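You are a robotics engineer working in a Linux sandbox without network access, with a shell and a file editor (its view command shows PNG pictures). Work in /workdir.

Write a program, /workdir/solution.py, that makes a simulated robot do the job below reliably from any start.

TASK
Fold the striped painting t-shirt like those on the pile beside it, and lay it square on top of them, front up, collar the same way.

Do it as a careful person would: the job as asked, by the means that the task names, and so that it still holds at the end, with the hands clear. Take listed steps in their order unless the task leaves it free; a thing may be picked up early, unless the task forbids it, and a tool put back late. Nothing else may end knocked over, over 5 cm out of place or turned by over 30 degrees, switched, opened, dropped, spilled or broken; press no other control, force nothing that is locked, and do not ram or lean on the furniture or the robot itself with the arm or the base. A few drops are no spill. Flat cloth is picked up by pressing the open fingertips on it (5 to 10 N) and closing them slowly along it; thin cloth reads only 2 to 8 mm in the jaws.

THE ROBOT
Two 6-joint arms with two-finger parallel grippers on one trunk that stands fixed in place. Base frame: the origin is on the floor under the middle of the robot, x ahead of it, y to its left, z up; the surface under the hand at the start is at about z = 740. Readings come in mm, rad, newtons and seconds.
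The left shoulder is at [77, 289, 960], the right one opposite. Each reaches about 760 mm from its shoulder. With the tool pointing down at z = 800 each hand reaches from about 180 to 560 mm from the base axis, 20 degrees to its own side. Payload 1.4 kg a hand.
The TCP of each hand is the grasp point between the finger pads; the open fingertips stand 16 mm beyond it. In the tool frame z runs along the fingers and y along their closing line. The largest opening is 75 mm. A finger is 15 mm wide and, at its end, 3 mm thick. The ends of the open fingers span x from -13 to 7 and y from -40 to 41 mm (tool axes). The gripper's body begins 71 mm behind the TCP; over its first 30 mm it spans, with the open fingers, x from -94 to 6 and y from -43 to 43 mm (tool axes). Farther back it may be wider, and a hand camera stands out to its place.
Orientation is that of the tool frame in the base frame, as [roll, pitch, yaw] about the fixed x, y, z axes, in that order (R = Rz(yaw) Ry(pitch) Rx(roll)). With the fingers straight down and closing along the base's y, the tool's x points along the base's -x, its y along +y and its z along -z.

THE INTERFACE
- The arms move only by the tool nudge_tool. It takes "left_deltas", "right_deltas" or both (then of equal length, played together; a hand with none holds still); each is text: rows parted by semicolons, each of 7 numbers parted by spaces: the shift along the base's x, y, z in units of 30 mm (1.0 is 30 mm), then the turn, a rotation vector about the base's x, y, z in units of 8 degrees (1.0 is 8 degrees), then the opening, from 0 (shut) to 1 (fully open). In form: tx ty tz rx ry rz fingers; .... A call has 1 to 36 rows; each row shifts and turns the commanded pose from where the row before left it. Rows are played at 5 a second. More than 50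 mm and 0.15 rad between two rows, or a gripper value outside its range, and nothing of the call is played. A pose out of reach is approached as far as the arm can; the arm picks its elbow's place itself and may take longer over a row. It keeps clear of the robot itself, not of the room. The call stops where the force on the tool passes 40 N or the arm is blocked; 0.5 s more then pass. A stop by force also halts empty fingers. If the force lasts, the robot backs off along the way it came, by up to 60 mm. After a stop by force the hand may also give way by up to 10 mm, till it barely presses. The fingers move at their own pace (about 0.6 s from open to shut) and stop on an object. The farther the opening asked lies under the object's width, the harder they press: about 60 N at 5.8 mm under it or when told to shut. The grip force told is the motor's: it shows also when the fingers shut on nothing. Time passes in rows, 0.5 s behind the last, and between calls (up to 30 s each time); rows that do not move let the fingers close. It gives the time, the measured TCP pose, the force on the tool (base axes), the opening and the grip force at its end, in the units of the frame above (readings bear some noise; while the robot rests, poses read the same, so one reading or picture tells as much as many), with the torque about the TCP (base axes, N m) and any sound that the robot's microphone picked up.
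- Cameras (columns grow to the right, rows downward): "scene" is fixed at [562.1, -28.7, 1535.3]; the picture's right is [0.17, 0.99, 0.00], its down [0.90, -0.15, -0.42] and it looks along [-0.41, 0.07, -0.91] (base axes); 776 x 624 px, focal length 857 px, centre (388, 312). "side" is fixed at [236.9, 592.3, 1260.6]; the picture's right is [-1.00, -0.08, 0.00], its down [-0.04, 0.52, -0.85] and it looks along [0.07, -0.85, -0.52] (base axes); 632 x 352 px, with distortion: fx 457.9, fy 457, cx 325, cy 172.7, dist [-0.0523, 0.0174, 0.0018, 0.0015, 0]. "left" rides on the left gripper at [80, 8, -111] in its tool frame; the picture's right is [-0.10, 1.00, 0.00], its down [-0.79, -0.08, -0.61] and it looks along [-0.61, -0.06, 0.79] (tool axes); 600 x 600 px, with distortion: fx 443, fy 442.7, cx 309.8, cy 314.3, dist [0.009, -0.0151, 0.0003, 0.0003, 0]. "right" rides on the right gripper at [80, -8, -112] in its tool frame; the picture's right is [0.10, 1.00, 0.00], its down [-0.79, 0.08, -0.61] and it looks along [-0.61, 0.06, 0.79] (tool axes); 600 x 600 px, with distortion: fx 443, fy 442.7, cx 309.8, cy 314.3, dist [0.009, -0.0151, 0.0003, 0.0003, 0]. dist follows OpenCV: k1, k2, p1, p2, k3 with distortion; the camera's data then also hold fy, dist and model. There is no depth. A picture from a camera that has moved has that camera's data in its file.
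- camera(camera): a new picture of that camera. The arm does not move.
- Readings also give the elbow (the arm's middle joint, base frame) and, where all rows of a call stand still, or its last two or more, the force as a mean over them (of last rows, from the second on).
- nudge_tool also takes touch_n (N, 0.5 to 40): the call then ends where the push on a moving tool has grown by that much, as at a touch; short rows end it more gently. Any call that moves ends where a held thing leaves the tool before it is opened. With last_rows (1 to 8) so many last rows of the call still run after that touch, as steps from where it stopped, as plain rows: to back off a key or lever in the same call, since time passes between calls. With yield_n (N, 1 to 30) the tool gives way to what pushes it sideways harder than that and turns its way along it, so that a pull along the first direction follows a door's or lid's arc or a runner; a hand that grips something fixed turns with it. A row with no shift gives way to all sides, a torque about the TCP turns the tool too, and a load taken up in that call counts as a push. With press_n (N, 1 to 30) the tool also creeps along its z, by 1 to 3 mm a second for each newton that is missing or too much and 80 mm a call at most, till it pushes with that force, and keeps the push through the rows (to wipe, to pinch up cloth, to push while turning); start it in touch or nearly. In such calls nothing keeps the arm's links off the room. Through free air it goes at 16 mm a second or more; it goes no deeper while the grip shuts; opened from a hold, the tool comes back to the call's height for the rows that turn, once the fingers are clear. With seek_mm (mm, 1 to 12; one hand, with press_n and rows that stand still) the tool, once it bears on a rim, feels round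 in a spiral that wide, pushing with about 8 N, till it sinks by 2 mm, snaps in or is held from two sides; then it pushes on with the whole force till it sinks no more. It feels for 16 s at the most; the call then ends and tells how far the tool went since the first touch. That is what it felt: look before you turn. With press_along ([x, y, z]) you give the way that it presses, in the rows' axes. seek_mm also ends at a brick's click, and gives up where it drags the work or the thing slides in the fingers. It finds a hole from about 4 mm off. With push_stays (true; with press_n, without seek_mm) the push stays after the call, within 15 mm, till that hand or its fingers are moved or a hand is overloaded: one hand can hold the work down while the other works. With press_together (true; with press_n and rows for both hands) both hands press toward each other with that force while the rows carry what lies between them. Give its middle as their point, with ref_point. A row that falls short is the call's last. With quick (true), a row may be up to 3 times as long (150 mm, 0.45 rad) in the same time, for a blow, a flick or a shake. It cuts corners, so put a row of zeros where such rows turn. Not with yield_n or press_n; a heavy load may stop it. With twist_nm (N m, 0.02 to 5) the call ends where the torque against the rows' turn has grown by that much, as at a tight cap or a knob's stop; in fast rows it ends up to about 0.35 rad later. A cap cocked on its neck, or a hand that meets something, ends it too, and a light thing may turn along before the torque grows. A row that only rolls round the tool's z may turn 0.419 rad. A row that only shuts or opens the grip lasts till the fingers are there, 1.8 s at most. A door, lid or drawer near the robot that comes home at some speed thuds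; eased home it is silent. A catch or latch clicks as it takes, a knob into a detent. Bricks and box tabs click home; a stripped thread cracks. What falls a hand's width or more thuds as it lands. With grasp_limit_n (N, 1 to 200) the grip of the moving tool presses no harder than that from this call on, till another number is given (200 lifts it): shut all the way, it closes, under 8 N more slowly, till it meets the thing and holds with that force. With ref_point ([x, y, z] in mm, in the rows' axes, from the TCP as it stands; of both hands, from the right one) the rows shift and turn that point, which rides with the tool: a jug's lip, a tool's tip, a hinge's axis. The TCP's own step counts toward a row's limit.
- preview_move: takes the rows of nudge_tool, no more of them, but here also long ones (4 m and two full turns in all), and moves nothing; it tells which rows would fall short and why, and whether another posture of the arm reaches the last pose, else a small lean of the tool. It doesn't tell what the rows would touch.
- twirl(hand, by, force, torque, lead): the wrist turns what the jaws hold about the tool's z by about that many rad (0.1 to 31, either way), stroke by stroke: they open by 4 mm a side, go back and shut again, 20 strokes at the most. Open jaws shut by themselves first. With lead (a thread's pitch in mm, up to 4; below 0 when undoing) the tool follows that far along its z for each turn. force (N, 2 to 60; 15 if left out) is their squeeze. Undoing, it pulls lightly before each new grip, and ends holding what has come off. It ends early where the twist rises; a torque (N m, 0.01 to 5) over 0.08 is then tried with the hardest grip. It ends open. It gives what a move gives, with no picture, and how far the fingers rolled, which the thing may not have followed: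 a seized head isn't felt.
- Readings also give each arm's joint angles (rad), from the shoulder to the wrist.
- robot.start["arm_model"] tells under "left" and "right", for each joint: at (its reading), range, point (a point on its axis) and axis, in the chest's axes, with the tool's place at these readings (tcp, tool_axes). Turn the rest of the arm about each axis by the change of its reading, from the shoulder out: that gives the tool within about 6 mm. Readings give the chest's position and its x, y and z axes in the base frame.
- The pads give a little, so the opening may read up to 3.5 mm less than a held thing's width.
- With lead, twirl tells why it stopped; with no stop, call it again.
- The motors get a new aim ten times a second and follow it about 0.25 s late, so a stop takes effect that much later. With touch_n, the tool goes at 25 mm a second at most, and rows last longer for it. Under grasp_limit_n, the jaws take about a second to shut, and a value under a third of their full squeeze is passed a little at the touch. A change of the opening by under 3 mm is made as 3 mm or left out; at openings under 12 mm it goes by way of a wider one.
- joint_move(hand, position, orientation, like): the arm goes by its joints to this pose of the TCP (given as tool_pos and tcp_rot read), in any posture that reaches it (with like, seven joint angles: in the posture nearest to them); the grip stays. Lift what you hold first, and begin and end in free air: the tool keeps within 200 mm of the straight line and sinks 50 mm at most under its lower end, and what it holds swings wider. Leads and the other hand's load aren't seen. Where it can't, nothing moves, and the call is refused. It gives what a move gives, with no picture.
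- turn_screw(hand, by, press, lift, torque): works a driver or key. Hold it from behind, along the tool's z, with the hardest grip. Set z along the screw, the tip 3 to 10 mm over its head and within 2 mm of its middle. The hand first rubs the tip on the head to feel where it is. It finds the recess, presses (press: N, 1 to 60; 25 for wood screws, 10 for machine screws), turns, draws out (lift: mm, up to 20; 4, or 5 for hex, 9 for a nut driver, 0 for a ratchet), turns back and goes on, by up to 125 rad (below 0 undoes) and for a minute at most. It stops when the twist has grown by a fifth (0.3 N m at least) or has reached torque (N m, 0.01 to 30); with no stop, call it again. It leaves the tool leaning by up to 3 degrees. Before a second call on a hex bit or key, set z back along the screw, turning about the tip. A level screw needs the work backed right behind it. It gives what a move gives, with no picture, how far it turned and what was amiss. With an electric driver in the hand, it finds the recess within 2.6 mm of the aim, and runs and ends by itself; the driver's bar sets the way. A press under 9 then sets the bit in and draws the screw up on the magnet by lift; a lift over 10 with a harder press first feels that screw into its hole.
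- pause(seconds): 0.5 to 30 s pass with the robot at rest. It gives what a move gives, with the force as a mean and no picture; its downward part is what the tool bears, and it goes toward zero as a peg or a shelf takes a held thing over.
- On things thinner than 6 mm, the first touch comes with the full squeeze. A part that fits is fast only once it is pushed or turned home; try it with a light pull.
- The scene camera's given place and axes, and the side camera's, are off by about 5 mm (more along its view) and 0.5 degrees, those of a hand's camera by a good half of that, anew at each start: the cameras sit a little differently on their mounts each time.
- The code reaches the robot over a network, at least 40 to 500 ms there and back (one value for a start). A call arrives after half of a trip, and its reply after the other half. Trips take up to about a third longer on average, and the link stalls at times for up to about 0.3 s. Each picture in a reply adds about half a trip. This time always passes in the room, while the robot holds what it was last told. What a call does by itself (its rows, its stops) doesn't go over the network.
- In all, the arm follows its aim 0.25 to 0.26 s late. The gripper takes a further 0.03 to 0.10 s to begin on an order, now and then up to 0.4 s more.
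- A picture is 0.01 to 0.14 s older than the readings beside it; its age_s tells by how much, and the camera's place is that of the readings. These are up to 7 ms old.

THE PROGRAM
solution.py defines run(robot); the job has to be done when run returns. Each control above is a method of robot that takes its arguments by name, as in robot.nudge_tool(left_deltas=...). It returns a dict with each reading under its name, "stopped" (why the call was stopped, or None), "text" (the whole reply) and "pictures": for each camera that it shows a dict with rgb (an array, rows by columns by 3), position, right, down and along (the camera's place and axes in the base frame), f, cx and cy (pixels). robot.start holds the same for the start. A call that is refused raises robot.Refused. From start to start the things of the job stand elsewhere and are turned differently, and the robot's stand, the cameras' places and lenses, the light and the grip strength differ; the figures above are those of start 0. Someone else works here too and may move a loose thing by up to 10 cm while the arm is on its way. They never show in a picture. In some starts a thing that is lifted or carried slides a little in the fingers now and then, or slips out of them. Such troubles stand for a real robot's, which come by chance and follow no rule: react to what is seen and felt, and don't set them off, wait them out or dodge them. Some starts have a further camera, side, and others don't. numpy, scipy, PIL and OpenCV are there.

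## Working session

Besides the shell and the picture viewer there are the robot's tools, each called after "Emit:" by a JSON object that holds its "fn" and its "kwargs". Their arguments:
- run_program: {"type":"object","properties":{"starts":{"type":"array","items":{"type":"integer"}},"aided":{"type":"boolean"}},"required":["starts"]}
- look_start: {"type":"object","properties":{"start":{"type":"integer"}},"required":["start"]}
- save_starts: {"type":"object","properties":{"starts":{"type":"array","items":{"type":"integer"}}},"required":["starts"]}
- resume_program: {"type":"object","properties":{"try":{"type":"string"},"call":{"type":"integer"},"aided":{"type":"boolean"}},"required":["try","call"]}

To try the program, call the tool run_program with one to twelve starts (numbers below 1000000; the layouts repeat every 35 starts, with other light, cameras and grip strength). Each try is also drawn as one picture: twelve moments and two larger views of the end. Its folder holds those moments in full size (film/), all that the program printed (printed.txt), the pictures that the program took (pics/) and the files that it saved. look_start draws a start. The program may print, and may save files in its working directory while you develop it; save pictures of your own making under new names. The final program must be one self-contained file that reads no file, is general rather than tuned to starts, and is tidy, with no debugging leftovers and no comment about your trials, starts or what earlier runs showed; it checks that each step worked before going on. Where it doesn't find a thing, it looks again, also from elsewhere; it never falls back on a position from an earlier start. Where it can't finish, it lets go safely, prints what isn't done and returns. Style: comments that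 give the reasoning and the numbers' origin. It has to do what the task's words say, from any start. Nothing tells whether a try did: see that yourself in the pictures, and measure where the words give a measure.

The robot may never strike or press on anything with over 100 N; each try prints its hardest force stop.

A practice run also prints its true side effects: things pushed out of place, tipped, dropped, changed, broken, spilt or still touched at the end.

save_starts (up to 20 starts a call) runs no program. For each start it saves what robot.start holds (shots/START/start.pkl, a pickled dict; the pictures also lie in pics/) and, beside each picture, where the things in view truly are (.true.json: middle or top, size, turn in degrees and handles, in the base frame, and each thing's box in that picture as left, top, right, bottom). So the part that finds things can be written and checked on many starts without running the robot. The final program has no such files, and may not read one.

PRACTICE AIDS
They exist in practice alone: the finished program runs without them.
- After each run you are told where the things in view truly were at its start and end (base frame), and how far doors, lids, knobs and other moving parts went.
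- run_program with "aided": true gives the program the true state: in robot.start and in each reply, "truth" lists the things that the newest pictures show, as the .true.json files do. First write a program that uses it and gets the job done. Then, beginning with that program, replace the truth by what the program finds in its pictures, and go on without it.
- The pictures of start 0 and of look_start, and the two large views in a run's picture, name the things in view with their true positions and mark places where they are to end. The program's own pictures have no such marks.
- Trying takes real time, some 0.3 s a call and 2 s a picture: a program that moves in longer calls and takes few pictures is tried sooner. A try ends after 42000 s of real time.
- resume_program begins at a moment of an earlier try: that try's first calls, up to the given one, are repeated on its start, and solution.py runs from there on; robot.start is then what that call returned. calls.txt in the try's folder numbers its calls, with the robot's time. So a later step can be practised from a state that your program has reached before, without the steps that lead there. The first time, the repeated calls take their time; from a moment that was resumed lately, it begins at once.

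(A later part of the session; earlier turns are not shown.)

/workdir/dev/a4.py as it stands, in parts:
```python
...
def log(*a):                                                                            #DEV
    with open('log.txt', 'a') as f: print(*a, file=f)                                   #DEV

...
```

View /workdir/runs/021_start316/film.png

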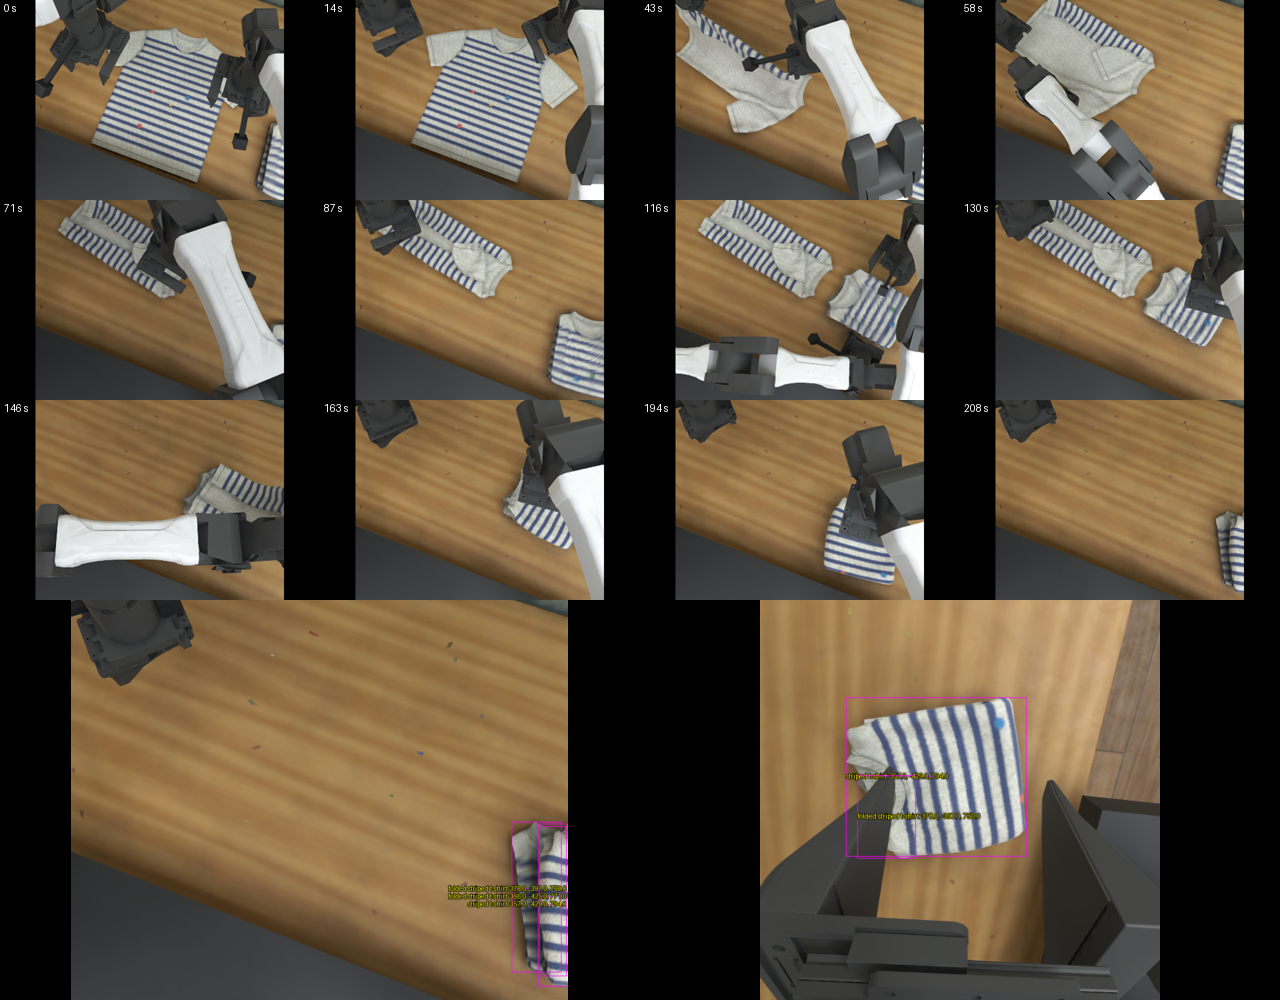

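```bash
cd /workdir; cat runs/021_start320/calls.txt | tr '\n' ';' ; echo; echo; cat runs/021_start316/calls.txt | tr '\n' ';'; echo; for d in runs/019_* runs/020_*; do echo $d; grep -A2 '^\.\. push\|^!! push' $d/log.txt | grep -v '^--' | cut -c1-220 | tail -3; grep 'PILE' $d/log.txt | tail -2 | cut -c1-120; done
```

```text
1 3.3 s nudge_tool;2 3.6 s camera;3 4.0 s camera;4 6.7 s nudge_tool;5 7.0 s camera;6 7.4 s camera;7 10.4 s nudge_tool;8 10.7 s camera;9 11.1 s camera;10 15.0 s nudge_tool;11 17.4 s nudge_tool;12 17.7 s camera;13 19.5 s nudge_tool;14 19.8 s camera;15 20.7 s preview_move;16 28.3 s nudge_tool;17 31.4 s nudge_tool;18 31.7 s camera;19 32.1 s camera;20 34.9 s nudge_tool;21 35.2 s camera;22 35.6 s camera;23 38.9 s nudge_tool;24 39.1 s camera;25 39.5 s camera;26 43.2 s nudge_tool;27 45.9 s nudge_tool;28 46.2 s camera;29 47.5 s nudge_tool;30 47.8 s camera;31 48.6 s preview_move;32 49.0 s preview_move;33 53.4 s nudge_tool;34 53.7 s camera;35 54.1 s camera;36 55.7 s preview_move;37 56.1 s preview_move;38 61.2 s nudge_tool;39 61.5 s preview_move;40 62.9 s nudge_tool;41 63.5 s preview_move;42 71.4 s nudge_tool;43 74.6 s nudge_tool;44 76.5 s nudge_tool;45 81.9 s nudge_tool;46 82.2 s camera;47 82.6 s camera;48 83.8 s nudge_tool;49 84.1 s camera;50 84.5 s camera;51 87.2 s nudge_tool;52 87.5 s camera;53 87.9 s camera;54 92.1 s nudge_tool;55 95.9 s nudge_tool;56 97.6 s nudge_tool;57 99.7 s nudge_tool;58 100.0 s camera;59 100.3 s camera;60 102.0 s nudge_tool;61 102.3 s camera;62 102.7 s camera;63 105.4 s nudge_tool;64 108.0 s nudge_tool;65 108.3 s camera;66 109.7 s nudge_tool;67 110.0 s camera;68 118.6 s nudge_tool;69 121.9 s nudge_tool;70 123.0 s nudge_tool;71 128.5 s nudge_tool;72 128.8 s camera;73 130.1 s nudge_tool;74 130.4 s camera;75 131.4 s preview_move;76 139.3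 s nudge_tool;77 139.6 s preview_move;78 140.8 s nudge_tool;79 141.1 s preview_move;80 142.7 s nudge_tool;81 143.1 s preview_move;82 145.0 s nudge_tool;83 150.6 s nudge_tool;84 150.9 s camera;85 151.4 s camera;86 153.0 s nudge_tool;87 153.3 s camera;88 153.8 s camera;89 156.6 s nudge_tool;90 158.3 s nudge_tool;91 158.5 s camera;92 160.1 s nudge_tool;93 160.3 s camera;94 161.2 s preview_move;95 169.3 s nudge_tool;96 171.0 s nudge_tool;97 171.5 s preview_move;98 177.3 s nudge_tool;99 177.6 s preview_move;100 179.0 s nudge_tool;101 179.3 s preview_move;102 182.1 s nudge_tool;103 184.7 s nudge_tool;104 189.6 s nudge_tool;105 189.9 s camera;106 191.6 s nudge_tool;107 191.8 s camera;108 196.7 s nudge_tool;109 196.9 s camera;110 197.3 s camera;111 197.9 s preview_move;112 201.9 s nudge_tool;113 202.3 s preview_move;114 205.7 s nudge_tool;115 205.9 s camera;116 206.6 s preview_move;117 206.9 s preview_move;118 209.7 s nudge_tool;119 210.2 s preview_move;120 210.7 s preview_move;121 214.7 s nudge_tool;122 215.1 s preview_move;123 217.2 s nudge_tool;124 217.6 s preview_move;125 220.0 s nudge_tool;126 222.9 s nudge_tool;127 223.2 s camera;128 225.0 s nudge_tool;129 225.3 s camera;130 226.7 s nudge_tool;131 226.9 s camera;132 228.2 s nudge_tool;133 229.6 s nudge_tool;134 229.9 s camera;135 231.5 s nudge_tool;136 231.7 s camera;137 232.6 s preview_move;138 233.1 s preview_move;139 240.7 s nudge_tool;140 241.2 s preview_move;141 247.6 s nudge_tool;142 247.9 s preview_move;143 249.3 s nudge_tool;144 249.7 s preview_move;145 252.5 s nudge_tool;146 256.8 s nudge_tool;147 263.0 s nudge_tool;148 263.3 s camera;149 264.7 s nudge_tool;150 264.9 s camera;151 273.0 s nudge_tool;152 274.0 s nudge_tool;153 275.9 s nudge_tool;154 276.2 s camera;155 277.6 s nudge_tool;156 277.9 s camera;

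1 3.2 s nudge_tool;2 3.3 s camera;3 3.5 s camera;4 6.1 s nudge_tool;5 6.2 s camera;6 6.5 s camera;7 9.7 s nudge_tool;8 9.8 s camera;9 10.1 s camera;10 13.9 s nudge_tool;11 16.2 s nudge_tool;12 16.3 s camera;13 18.0 s nudge_tool;14 18.1 s camera;15 18.8 s preview_move;16 23.2 s nudge_tool;17 23.4 s camera;18 23.6 s camera;19 24.9 s preview_move;20 34.6 s nudge_tool;21 35.0 s preview_move;22 42.9 s nudge_tool;23 45.4 s nudge_tool;24 46.9 s nudge_tool;25 52.9 s nudge_tool;26 53.1 s camera;27 53.3 s camera;28 55.0 s nudge_tool;29 55.2 s camera;30 55.4 s camera;31 58.0 s nudge_tool;32 58.1 s camera;33 58.3 s camera;34 62.5 s nudge_tool;35 66.4 s nudge_tool;36 67.9 s nudge_tool;37 69.8 s nudge_tool;38 69.9 s camera;39 70.2 s camera;40 71.4 s nudge_tool;41 71.5 s camera;42 71.7 s camera;43 74.3 s nudge_tool;44 76.8 s nudge_tool;45 77.0 s camera;46 78.2 s nudge_tool;47 78.3 s camera;48 86.9 s nudge_tool;49 90.2 s nudge_tool;50 91.1 s nudge_tool;51 97.6 s nudge_tool;52 97.8 s camera;53 99.2 s nudge_tool;54 99.3 s camera;55 107.8 s nudge_tool;56 109.4 s nudge_tool;57 109.8 s preview_move;58 115.7 s nudge_tool;59 115.8 s preview_move;60 117.1 s nudge_tool;61 117.4 s preview_move;62 120.2 s nudge_tool;63 120.5 s preview_move;64 123.1 s nudge_tool;65 127.7 s nudge_tool;66 127.8 s camera;67 129.2 s nudge_tool;68 129.4 s camera;69 129.9 s preview_move;70 134.0 s nudge_tool;71 134.1 s camera;72 134.4 s camera;73 134.8 s preview_move;74 138.6 s nudge_tool;75 138.9 s preview_move;76 142.2 s nudge_tool;77 142.3 s camera;78 142.7 s preview_move;79 142.9 s preview_move;80 145.4 s nudge_tool;81 146.4 s nudge_tool;82 146.6 s preview_move;83 150.5 s nudge_tool;84 150.7 s preview_move;85 152.6 s nudge_tool;86 152.8 s preview_move;87 155.1 s nudge_tool;88 157.8 s nudge_tool;89 158.0 s camera;90 159.4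 s nudge_tool;91 159.5 s camera;92 160.9 s nudge_tool;93 161.1 s camera;94 162.1 s nudge_tool;95 163.4 s nudge_tool;96 163.6 s camera;97 165.0 s nudge_tool;98 165.2 s camera;99 165.9 s preview_move;100 173.4 s nudge_tool;101 173.8 s preview_move;102 179.8 s nudge_tool;103 181.1 s nudge_tool;104 181.4 s preview_move;105 184.0 s nudge_tool;106 188.2 s nudge_tool;107 193.7 s nudge_tool;108 193.8 s camera;109 195.2 s nudge_tool;110 195.4 s camera;111 203.2 s nudge_tool;112 204.1 s nudge_tool;113 205.8 s nudge_tool;114 206.0 s camera;115 207.3 s nudge_tool;116 207.5 s camera;
runs/019_start227
.. push slack/stand/table/gap [  8. 114.  66.  80.] spare 0 of 28 end [ 360.  240. 1000.  -45.    1.    1.  323. -191.  880.   92.  -15.    0.]
[push] rows 28 t=266.4 real 83  
     off [-0.9  0.3  4.1  5.3 -4.7 -6.5] F [-2.4, -0.1, 0.0] [-0.8, -0.6, -2.9] w [ 0.  74.9]
    PILE [ 324.6 -193.7    1.2  244.6  202.5] meant [ 322.4 -205.     1.9  226.2  186. ] agree 0.89 0.96 stripes [-1. 46
    PILE [ 323.  -325.2   -1.5  244.4  201.2] meant [ 324.6 -325.2    1.9  226.2  186. ] agree 0.85 0.98 stripes [-2. 50
runs/019_start229
.. push slack/stand/table/gap [ 10. 158.  66.  79.] spare 0 of 35 end [ 360.  240. 1000.  -45.    0.    0.  378. -340.  880.   91.  -15.    0.]
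[push] rows 35 t=199.2 real 111  
     off [-0.8  2.6 -0.4 -0.9 -0.2 -6.6] F [-1.2, 0.4, 0.0] [-0.7, 0.3, -3.1] w [ 0.  74.7]
    PILE [ 377.6 -197.3    4.7  236.6  207.7] meant [ 372.  -205.     1.1  227.4  187.8] agree 0.88 0.99 stripes [-3. 49
    PILE [ 392.7 -479.3    1.5  237.5  207.2] meant [ 377.6 -474.8    1.1  227.4  187.8] agree 0.76 1.00 stripes [-4. 52
runs/019_start233
.. push slack/stand/table/gap [  8. 132.  66. 488.] spare 0 of 40 end [ 360.  240. 1000.  -45.    1.    1.  345. -554.  880.  -89.  -15.   -0.]
[push] rows 36 t=281.3 real 33  
[push] rows 4 t=282.9 real 8  
    PILE [ 338.3 -440.9    3.3  232.   185.8] meant [ 338.  -420.8    1.4  227.5  184.3] agree 0.84 0.86 stripes [-4. 49
    PILE [ 338.7 -438.7    2.7  232.7  185.7] meant [ 338.3 -420.8    1.4  227.5  184.3] agree 0.83 0.88 stripes [-4. 52
runs/019_start235
.. push slack/stand/table/gap [ 8. 96. 66. 88.] spare 0 of 30 end [ 360.  240. 1000.  -45.    2.    2.  327. -238.  880.   92.  -15.    0.]
[push] rows 30 t=192.2 real 75  
     off [ 0.9 -0.  -1.2 -2.1 -0.2 -7.5] F [-0.2, -0.3, -0.5] [-0.1, -1.0, -3.1] w [ 0.  74.8]
    PILE [ 329.3 -193.9    9.2  234.1  206.8] meant [ 321.4 -205.     2.2  228.9  185.1] agree 0.90 0.99 stripes [-5. 54
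    PILE [ 342.8 -376.3    3.   233.9  202.9] meant [ 329.3 -371.2    2.2  228.9  185.1] agree 0.76 0.98 stripes [-6. 55
runs/019_start236
.. push slack/stand/table/gap [  8.  98.  66. 102.] spare 0 of 30 end [ 360.  240. 1000.  -45.    2.    2.  326. -238.  880.   92.  -15.    0.]
[push] rows 30 t=203.8 real 82  
     off [ 0.9  1.5  1.6 -3.9 -0.1 -3.1] F [-1.9, 0.1, -1.2] [0.2, -1.9, -3.4] w [ 0. 75.]
    PILE [ 327.4 -205.5    7.6  230.4  200.5] meant [ 319.  -205.     2.   225.5  186.1] agree 0.91 0.94 stripes [-7. 49
    PILE [ 338.7 -373.5    1.5  231.9  211.9] meant [ 327.4 -372.3    2.   225.5  186.1] agree 0.76 0.96 stripes [-10.  
runs/019_start237
.. push slack/stand/table/gap [ 8. 95. 66. 88.] spare 0 of 33 end [ 360.  240. 1000.  -45.    0.    0.  326. -290.  880.   92.  -15.    0.]
[push] rows 33 t=212.6 real 108  
     off [-1.   1.5  2.1 -1.7 -1.  -5. ] F [-2.1, 0.1, -0.8] [-2.9, -3.0, -2.2] w [ 0.  74.9]
    PILE [ 326.8 -196.4    5.9  232.4  217.7] meant [ 318.4 -205.     1.6  228.3  185.2] agree 0.89 0.98 stripes [-4. 56
    PILE [ 331.3 -439.1    0.7  232.6  185.8] meant [ 326.8 -423.9    1.6  228.3  185.2] agree 0.82 0.88 stripes [-4. 54
runs/019_start238
.. push slack/stand/table/gap [  8. 163.  66.  84.] spare 0 of 35 end [ 360.  240. 1000.  -46.    3.    3.  386. -333.  880.   91.  -15.    0.]
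[push] rows 35 t=254.0 real 94  
     off [ 2.  -1.  -1.9 -3.3 -1.1 -4.5] F [-0.3, 0.1, -0.7] [-5.2, -1.6, -2.2] w [ 0.  74.6]
    PILE [ 385.7 -188.6    4.7  236.7  208.6] meant [ 368.5 -205.     1.3  225.3  186. ] agree 0.87 0.99 stripes [-4. 43
    PILE [ 402.7 -461.9   -0.6  238.2  205.6] meant [ 385.7 -467.3    1.3  225.3  186. ] agree 0.74 1.00 stripes [46. 51
runs/019_start239
.. push slack/stand/table/gap [  9. 133.  66. 109.] spare 0 of 33 end [ 360.  240. 1000.  -45.    0.    0.  335. -292.  880.   92.  -15.    0.]
[push] rows 33 t=344.0 real 99 STOPPED stopped in row 27 (right hand): the force on the tool passed its limit at 40 N (the readings are from after the stop); the commanded pose is now the measured one ['stopped in row 27
     CUT 26 tips [ 357.7  239.5  999.1  340.6 -309.2  742.2] w [ 0.  74.9]
    PILE [ 337.7 -202.6    4.   236.   212.5] meant [ 318.6 -205.     2.3  228.8  184.4] agree 0.90 0.98 stripes [-4. 51
    PILE [ 346.4 -413.7    1.   237.4  208.3] meant [ 337.7 -424.8    2.3  228.8  184.4] agree 0.71 1.00 stripes [-4. 49
runs/019_start241
.. push slack/stand/table/gap [  9.  94.  66. 104.] spare 0 of 30 end [ 360.  240. 1000.  -45.    0.    0.  327. -239.  880.   92.  -15.    0.]
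[push] rows 30 t=218.4 real 83  
     off [ 0.7 -1.4  1.6 -3.5 -2.6 -7.1] F [-2.5, -0.3, -1.1] [-1.0, -1.3, -2.6] w [ 0. 75.]
    PILE [ 328.5 -212.2    7.6  233.   197.2] meant [ 320.8 -205.     1.9  226.8  187.1] agree 0.91 0.98 stripes [-4. 48
    PILE [ 339.6 -382.     1.   233.   196.6] meant [ 328.5 -373.3    1.9  226.8  187.1] agree 0.79 1.00 stripes [-3. 48
runs/019_start243
.. push slack/stand/table/gap [ 11. 164.  66.  81.] spare 0 of 35 end [ 360.  240. 1000.  -45.    0.    0.  373. -334.  880.   91.  -15.    0.]
[push] rows 35 t=250.0 real 107  
     off [ 0.7  2.2  1.3 -3.4 -3.1 -1.3] F [-1.0, -0.4, 0.0] [-1.0, -1.0, -2.3] w [ 0. 75.]
    PILE [ 372.5 -199.1    2.9  234.6  220.1] meant [ 364.7 -205.     1.   225.   189.2] agree 0.90 0.99 stripes [12. 49
    PILE [ 384.1 -469.8   -2.7  231.7  213.1] meant [ 372.5 -469.6    1.   225.   189.2] agree 0.75 1.00 stripes [ 9. 54
runs/019_start248
.. push slack/stand/table/gap [ 12. 145.  66.  75.] spare 0 of 35 end [ 360.  240. 1000.  -45.    0.    0.  373. -332.  880.   91.  -15.    0.]
[push] rows 35 t=259.8 real 99  
     off [ 0.6  2.2 -0.7 -1.2 -0.9 -5.2] F [-2.1, -0.4, -1.4] [1.2, 0.2, -3.7] w [ 0.  74.9]
    PILE [ 372.1 -195.6    6.3  237.6  207.6] meant [ 370.  -205.     1.   226.4  192.2] agree 0.88 1.00 stripes [-0. 53
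    PILE [ 390.8 -466.7   -0.4  237.   205. ] meant [ 372.1 -469.2    1.   226.4  192.2] agree 0.74 1.00 stripes [15. 53
runs/019_start256
.. push slack/stand/table/gap [ 10.  82.  66. 103.] spare 0 of 30 end [ 360.  240. 1000.  -45.    0.    0.  316. -238.  880.   92.  -15.    0.]
[push] rows 30 t=260.0 real 55  
     off [-0.2 -1.1 -1.2 -2.9 -2.4 -3.3] F [-2.6, 0.2, -2.5] [-1.2, -1.0, -3.0] w [ 0.  74.5]
    PILE [ 317.3 -194.6    9.9  232.1  210.4] meant [ 315.8 -205.     1.8  227.2  184.5] agree 0.89 0.99 stripes [-4. 50
    PILE [ 332.5 -371.7   -0.4  232.4  207.4] meant [ 317.3 -371.     1.8  227.2  184.5] agree 0.75 1.00 stripes [-5. 55
runs/020_start262
.. push slack/stand/table/gap [ 8. 96. 67. 82.] spare 0 of 28 end [ 360.  240. 1000.  -45.    0.    0.  319. -187.  880.   92.  -15.    0.]
[push] rows 28 t=231.3 real 93  
     off [ 1.2  0.3  1.4 -0.7 -3.8 -4.7] F [-1.7, 0.1, -0.4] [-1.5, -1.4, -3.2] w [ 0.  74.9]
    PILE [ 325.3 -189.6    5.7  238.7  207. ] meant [ 320.1 -205.     1.7  226.3  186.3] agree 0.87 0.99 stripes [-4. 49
    PILE [ 325.7 -315.5   -0.2  239.6  206.6] meant [ 320.1 -321.2    1.7  226.3  186.3] agree 0.77 1.00 stripes [-4. 49
runs/020_start276
.. push slack/stand/table/gap [ 9. 89. 67. 96.] spare 0 of 30 end [ 360.  240. 1000.  -45.    0.    0.  318. -239.  880.   92.  -15.    0.]
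[push] rows 30 t=268.7 real 53  
     off [-0.9  0.1 -1.8 -1.9 -0.3 -7.5] F [-2.3, 0.6, -0.7] [0.4, -1.0, -3.3] w [ 0.  74.6]
    PILE [ 326.1 -197.5    8.2  230.   202.4] meant [ 320.2 -205.     2.3  227.9  185.3] agree 0.90 0.98 stripes [-3. 54
    PILE [ 337.9 -372.9    1.6  232.1  198.9] meant [ 320.2 -372.6    2.3  227.9  185.3] agree 0.77 1.00 stripes [-4. 49
runs/020_start280
.. push slack/stand/table/gap [  8.  94.  67. 105.] spare 0 of 33 end [ 360.  240. 1000.  -45.    3.    3.  319. -285.  880.   92.  -15.    0.]
[push] rows 33 t=230.5 real 110  
     off [ 3.4 -1.1  1.3 -2.7 -3.4  0.2] F [-2.6, -0.1, -1.9] [0.5, -1.6, -3.0] w [ 0.  74.6]
    PILE [ 321.1 -192.1    8.5  233.4  206.8] meant [ 320.2 -205.     1.9  226.8  186.9] agree 0.89 0.92 stripes [-10.  
    PILE [ 347.8 -416.7    8.3  240.3  206.2] meant [ 320.2 -419.2    1.9  226.8  186.9] agree 0.73 0.98 stripes [-8. 54
runs/020_start281
.. push slack/stand/table/gap [11. 86. 67. 96.] spare 0 of 33 end [ 360.  240. 1000.  -45.    0.    0.  319. -286.  880.   91.  -15.    0.]
[push] rows 33 t=265.9 real 75  
     off [ 1.8 -0.7 -0.5 -0.2 -1.3 -5. ] F [-1.8, 1.7, -1.4] [-0.1, -1.7, -2.9] w [ 0.  74.7]
    PILE [ 314.2 -186.2    8.9  228.8  218.1] meant [ 319.  -205.     1.4  227.1  185.1] agree 0.89 0.99 stripes [-4. 56
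    PILE [ 325.5 -414.5   -1.7  230.1  216.6] meant [ 319.  -419.6    1.4  227.1  185.1] agree 0.73 0.99 stripes [-6. 56
runs/020_start282
.. push slack/stand/table/gap [ 11. 101.  67.  95.] spare 0 of 35 end [ 360.  240. 1000.  -45.    0.    0.  318. -337.  880.   91.  -15.    0.]
[push] rows 35 t=215.3 real 113  
     off [-0.3  0.4  0.3 -2.1 -1.  -5.6] F [-0.6, 0.0, -1.1] [1.2, 0.3, -1.1] w [ 0.  75.1]
    PILE [ 321.8 -201.8    4.8  238.4  195.8] meant [ 317.6 -205.     0.9  229.   186.1] agree 0.91 0.99 stripes [-2. 38
    PILE [ 334.7 -471.7    1.3  239.   193.1] meant [ 317.6 -471.1    0.9  229.   186.1] agree 0.77 1.00 stripes [ 5. 58
runs/020_start284
.. push slack/stand/table/gap [  9.  87.  67. 103.] spare 0 of 30 end [ 360.  240. 1000.  -45.    0.    0.  318. -237.  880.   92.  -15.    0.]
[push] rows 30 t=217.9 real 97  
     off [-1.1  2.7 -1.2 -3.3 -0.1 -6.6] F [-1.9, 0.5, -2.1] [0.8, -0.1, -2.7] w [ 0.  74.5]
    PILE [ 323.5 -193.2    8.7  233.8  212.8] meant [ 320.5 -205.     2.3  227.1  185.2] agree 0.88 0.98 stripes [-5. 53
    PILE [ 334.8 -366.5    2.7  233.5  213.5] meant [ 320.5 -371.     2.3  227.1  185.2] agree 0.74 0.99 stripes [-7. 51
runs/020_start287
.. push slack/stand/table/gap [ 9. 87. 67. 78.] spare 0 of 31 end [ 360.  240. 1000.  -45.    0.    0.  321. -238.  880.   92.  -15.    0.]
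[push] rows 31 t=263.2 real 74  
     off [-1.1  0.6 -0.1 -3.2 -2.  -6.9] F [-2.1, 0.2, -1.2] [0.7, -0.9, -2.5] w [ 0. 75.]
    PILE [ 327.6 -188.4    7.   226.5  222.5] meant [ 322.4 -205.     1.8  229.   187.7] agree 0.87 0.98 stripes [-1. 49
    PILE [ 332.1 -364.6    1.2  230.7  219.6] meant [ 322.4 -373.2    1.8  229.   187.7] agree 0.70 0.99 stripes [-4. 50
runs/020_start288
.. push slack/stand/table/gap [ 8. 85. 67. 96.] spare 0 of 33 end [ 360.  240. 1000.  -45.    2.    2.  316. -284.  880.   92.  -15.    0.]
[push] rows 33 t=268.2 real 81  
     off [ 1.2 -1.6  1.1 -0.1  2.  -2.1] F [-2.2, 0.4, -1.5] [0.0, -1.0, -3.1] w [ 0.  74.9]
    PILE [ 316.5 -191.6    6.6  230.   226.3] meant [ 317.4 -205.     1.7  227.7  186. ] agree 0.88 0.98 stripes [-7. 46
    PILE [ 323.2 -408.3    0.5  232.   218.9] meant [ 317.4 -417.7    1.7  227.7  186. ] agree 0.71 0.99 stripes [-9. 47
runs/020_start293
.. push slack/stand/table/gap [  8.  97.  67. 104.] spare 0 of 32 end [ 360.  240. 1000.  -45.    1.    1.  318. -287.  880.   92.  -15.    0.]
[push] rows 32 t=210.0 real 105  
     off [-0.1  3.1  0.6 -1.8  0.2 -4. ] F [-2.3, 0.0, -1.3] [-0.1, -1.6, -3.2] w [ 0.  74.6]
    PILE [ 323.3 -201.4    7.8  231.8  211.5] meant [ 319.5 -205.     1.9  228.4  186. ] agree 0.90 0.99 stripes [-5. 60
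    PILE [ 338.1 -426.9    2.6  232.3  207.1] meant [ 319.5 -421.1    1.9  228.4  186. ] agree 0.76 1.00 stripes [-7. 47
runs/020_start302
.. push slack/stand/table/gap [  8.  89.  67. 104.] spare 0 of 33 end [ 360.  240. 1000.  -46.    3.    3.  318. -286.  880.   91.  -15.    0.]
[push] rows 33 t=311.6 real 63  
     off [ 0.5 -0.  -1.4 -3.1 -3.5 -6.4] F [-2.6, 0.0, -2.4] [2.9, 0.8, -1.6] w [ 0.  74.7]
    PILE [ 323.6 -196.1    5.6  237.3  204.5] meant [ 318.2 -205.     1.2  227.5  185. ] agree 0.88 0.99 stripes [-3. 60
    PILE [ 322.7 -418.7   -3.1  235.6  204.6] meant [ 318.2 -419.7    1.2  227.5  185. ] agree 0.77 0.99 stripes [-3. 55
runs/020_start304
.. push slack/stand/table/gap [ 10. 100.  67.  93.] spare 0 of 33 end [ 360.  240. 1000.  -45.    0.    0.  318. -288.  880.   92.  -15.    0.]
[push] rows 33 t=257.7 real 71  
     off [-1.   2.7  0.3 -3.8  1.6 -5.9] F [-2.7, -0.2, -1.5] [-4.0, -3.6, -1.9] w [ 0.  74.9]
    PILE [ 325.1 -196.5    6.4  231.7  210.1] meant [ 318.8 -205.     1.7  228.4  186.5] agree 0.90 0.98 stripes [ 5. 56
    PILE [ 336.5 -422.4    1.5  234.6  205.5] meant [ 318.8 -422.3    1.7  228.4  186.5] agree 0.75 1.00 stripes [-4. 53
runs/020_start305
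.. push slack/stand/table/gap [ 8. 99. 67. 91.] spare 0 of 30 end [ 360.  240. 1000.  -45.    2.    2.  320. -238.  880.   92.  -15.    0.]
[push] rows 30 t=261.3 real 58  
     off [-0.7  0.7  1.9 -2.8 -2.8 -0.9] F [-2.1, 1.0, -1.5] [2.0, -0.8, -2.0] w [ 0.  74.8]
    PILE [ 331.4 -195.7    8.6  234.8  200.8] meant [ 321.4 -205.     2.   228.1  185.3] agree 0.90 0.98 stripes [-4. 53
    PILE [ 343.9 -371.4    4.3  235.1  196.4] meant [ 321.4 -372.     2.   228.1  185.3] agree 0.75 1.00 stripes [-4. 48
```

```bash
cd /workdir; cat > /tmp/h1.py <<'E'
import glob,re,numpy as np
np.set_printoptions(suppress=True,precision=1,linewidth=200)
num=lambda s:[float(x) for x in re.findall(r'-?\d+\.?\d*',s)]
for d in sorted(glob.glob('runs/019_*')+glob.glob('runs/020_*')):
    L=open(d+'/log.txt').read().split('\n'); out=[]; tag=''
    for l in L:
        m=re.match(r'\[(\w[\w ]*)\]',l)
        if m: tag=m[1]
        if l.strip().startswith('off') and tag in('clamp','turn','pinch'):
            v=num(l); out.append('%s(%3.0f %3.0f)'%(tag[0],v[2],v[5]))
    print(d[-3:],' '.join(out))
E
python3 /tmp/h1.py
```

```text
227 p(  2  -3) p( -0   2) c(  5  -3) t(  2  -7) p(  2  -3) c(  6  -7) t( -1  -4)
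229 p(  4  -2) p( -3   5) c( -0  -4) t(  0  -4) p( -0   0) c(  1  -4) t( -4  -7)
233 p(  1  -2) p( -2   4) c( -1  -1) t(  0  -0) c(  1   2) t(  0   1) p(  1  -1) c(  0   3) t( -4  -6)
235 p(  3  -3) p( -2   2) c( -2  -5) t( -1  -9) p(  1  -2) p(  1  -2) c( -0  -4) t( -3 -10)
236 p( -0  -2) p( -1   3) c(  2  -2) t( -2   1) c(  4   0) t( -1  -3) p(  1  -1) c(  4   1) t( -2  -7)
237 p( -1  -2) p( -0   5) c(  0  -2) t( -2   1) p(  0  -1) c(  3  -4) t( -2  -6)
238 p(  1  -3) p( -1   1) c(  2  -2) t( -1   2) c( -1   2) t( -1   0) c(  2   3) t(  0   2) p(  1  -2) c(  4   4) t( -0  -5)
239 p( -3   1) p( -1   4) c( -0 -11) t( -2 -11) p( -2   2) c( -1  -7) t( -2 -10) c(  1 -11) t(  1 -10)
241 p( -1  -2) p( -1   3) c( -1  -2) t( -2  -7) p( -0  -1) c(  3  -2) t( -3  -7)
243 p( -0  -2) p( -3   5) c( -2  -4) t( -0  -5) p(  2  -1) c(  1   4) t(  0  -0)
248 p(  0  -5) p( -1   3) c(  3  -1) t(  1   1) c(  5   0) t(  3   1) p(  2  -3) c(  2   0) t(  1  -6)
256 p( -1  -2) p( -3   4) c(  1   0) t( -1  -0) p( -0  -2) c(  4   3) t( -3  -4)
262 p(  2  -3) p( -1   2) c(  1  -2) t(  0  -3) p(  1  -3) c(  3   2) t( -3  -6)
276 p( -1  -2) p( -0   3) c(  1  -3) t( -2  -5) p( -1  -1) c(  2  -3) t( -4  -6)
280 p(  1  -1) p(  0   2) c(  4  -1) t(  1   1) p(  1   0) c(  2  -1) t( -2  -4)
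281 p(  1  -1) p( -3   5) c(  4  -3) t(  1  -1) c(  2   2) t(  1  -3) p(  1  -0) c(  3  -1) t(  0  -5)
282 p( -2  -1) p( -2   3) c( -1  -3) t( -3  -2) p( -1  -1) c( -1  -1) t( -4  -7)
284 p( -0  -3) p( -1   4) c(  1  -1) t(  1  -2) p(  0  -2) c(  2  -2) t( -3  -7)
287 p( -2  -5) p( -1  -0) c( -2  -4) t( -2   0) p(  0  -4) c(  0  -4) t( -5  -6)
288 p(  1  -2) p( -2   6) c(  6  -2) t(  0  -2) c(  4  -4) t(  1  -5) p(  1  -0) c(  5  -2) t( -0  -4)
293 p(  4  -1) p( -1   5) c(  2   1) t(  4   2) p(  1   0) c(  4  -1) t( -3  -4)
302 p( -1  -5) p(  1   1) c(  2  -2) t( -1  -6) c( -1  -8) t(  4  -6) c(  0  -4) t( -1  -8) p( -1  -5) c( -1  -5) t( -2  -7)
304 p( -3  -1) p( -2   3) c( -3  -3) t( -3  -4) p( -1  -0) c(  2  -3) t( -6  -7)
305 p(  2  -2) p( -1   2) c(  2  -1) t( -1   4) p(  2  -1) c(  1   3) t( -1  -2)
```

```bash
cd /workdir; cat dev/build4.sh; cat dev/strip.py; cat dev/dry3.py; sed -n 236,246p dev/f10.py; grep -n 'TRUTH' runs/020_start280/log.txt | head -5; grep -c . runs/020_start280/log.txt
```

```text
cd /workdir; cat dev/a4.py dev/s4.py dev/$1 > solution.py
"""strip.py fN.py OUT : the tidy program, without the #DEV lines and the tags"""
import sys,re
s=''.join(open('/workdir/dev/'+f).read() for f in ('a4.py','s4.py',sys.argv[1]))
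s='\n'.join(l for l in s.split('\n') if not l.rstrip().endswith('#DEV'))
s=re.sub(r",\s*tag='[^']*'",'',s)
s=re.sub(r'\n{4,}','\n\n\n',s).rstrip()+'\n'
open(sys.argv[2],'w').write(s)
"""Kinematic dry run of solution.py (v3): no cloth, perfect arms."""
import sys,os,pickle,json,glob,time,numpy as np
sys.path.insert(0,'/workdir/dev'); from tv3 import truth
from scipy.spatial.transform import Rotation as Rot
PY={}
for sid in map(int,sys.argv[1].split(',')):
    os.makedirs(f'/tmp/dry/start{sid}',exist_ok=True); os.chdir(f'/tmp/dry/start{sid}')
    if os.path.exists('log.txt'): os.remove('log.txt')
    tp,pile=truth(sid)
    ns={'DRY':True,'TRUE':tp,'PILE0':pile['centre'] if pile else [380,-475]}; exec(open('/workdir/solution.py').read(),ns); ns['savetop']=lambda *a,**k:None
    class R:
        Refused=KeyError
        def __init__(s): s.start=pickle.load(open(f'/workdir/shots/{sid%35}/start.pkl','rb')); s.r=dict(s.start)
        def nudge_tool(s,**k):
            for h in ('left','right'):
                if h+'_deltas' not in k: continue
                p=np.array(s.r[h+'_tool_pos']);Q=Rot.from_euler('xyz',s.r[h+'_tcp_rot']); rows=k[h+'_deltas'].split(';')
                for row in rows:
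                    x=np.array(row.split(),float); p=p+30*x[:3];Q=Rot.from_rotvec(np.radians(8*x[3:6]))*Q
                    assert np.linalg.norm(x[:3])*30<=50 and np.linalg.norm(np.radians(8*x[3:6]))<=.15 and 0<=x[6]<=1
                s.r[h+'_tool_pos']=p;s.r[h+'_tcp_rot']=Q.as_euler('xyz');s.r[h+'_width']=max(4,75*x[6])
            s.r['time_s']+=0.2*len(rows)+0.8; s.r['text']=''; s.r['stopped']=None; return dict(s.r)
        def preview_move(s,**k): return {'text':''}
        def camera(s,camera): s.r['time_s']+=.3; return {'pictures':s.start['pictures']}
    t=time.process_time(); r=R(); ns['run'](r); print(sid,'time',round(r.r['time_s']),'cpu',round(time.process_time()-t,1)); sys.stdout.flush(); os.system("grep -E '%s' log.txt | head -60"%(sys.argv[2] if len(sys.argv)>2 else '!!|FAILED'))

def slide_shirt(arms, pose, shift, inner):
    """Draw the flat shirt along under the open fingers, held as near the hem as the table
    allows. Friction holds the soft arms back by a twentieth of the way."""
    lines = [placed([(a, side) for a in range(28, 300, 4)], pose) for side in (135, -135)]
    spots = np.array([line[np.argmax(line[:, 0] + shift[0] > inner)] for line in lines])
    ends, low = spots + 1.05 * shift, TABLE + 7
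    log('    SLIDE', shift, spots.ravel())                                               #DEV
    arms.move(aim(at(spots + [40, 0], 860), [-10, 10], -20, 0, 50), aim(at(spots, low + 20)),
              aim(at(spots, low), push=-5 * UP, rows=3), aim(), aim(at(ends, low), step=10), aim(),
              aim(at(ends, low + 20), push=0, rows=3), aim(at(ends + [70, 0], 880)), tag='slide')
12:    TRUTH shirt  low [ 340. -421.  750.] [-91.] [0]
13:    TRUTH shirt t up [ 330. -425.  771.] [-89.] [0]
14:    TRUTH shirt hirt [445.  49. 742.] [ 195.  185.  742.  236. -145.  742.  590. -187.  743.  528.  314.  743.] [646.  74. 742.] [748.]
25:    TRUTH pile  low [ 340. -421.  750.] [-91.] [0]
26:    TRUTH pile t up [ 330. -425.  771.] [-89.] [0]
304
```

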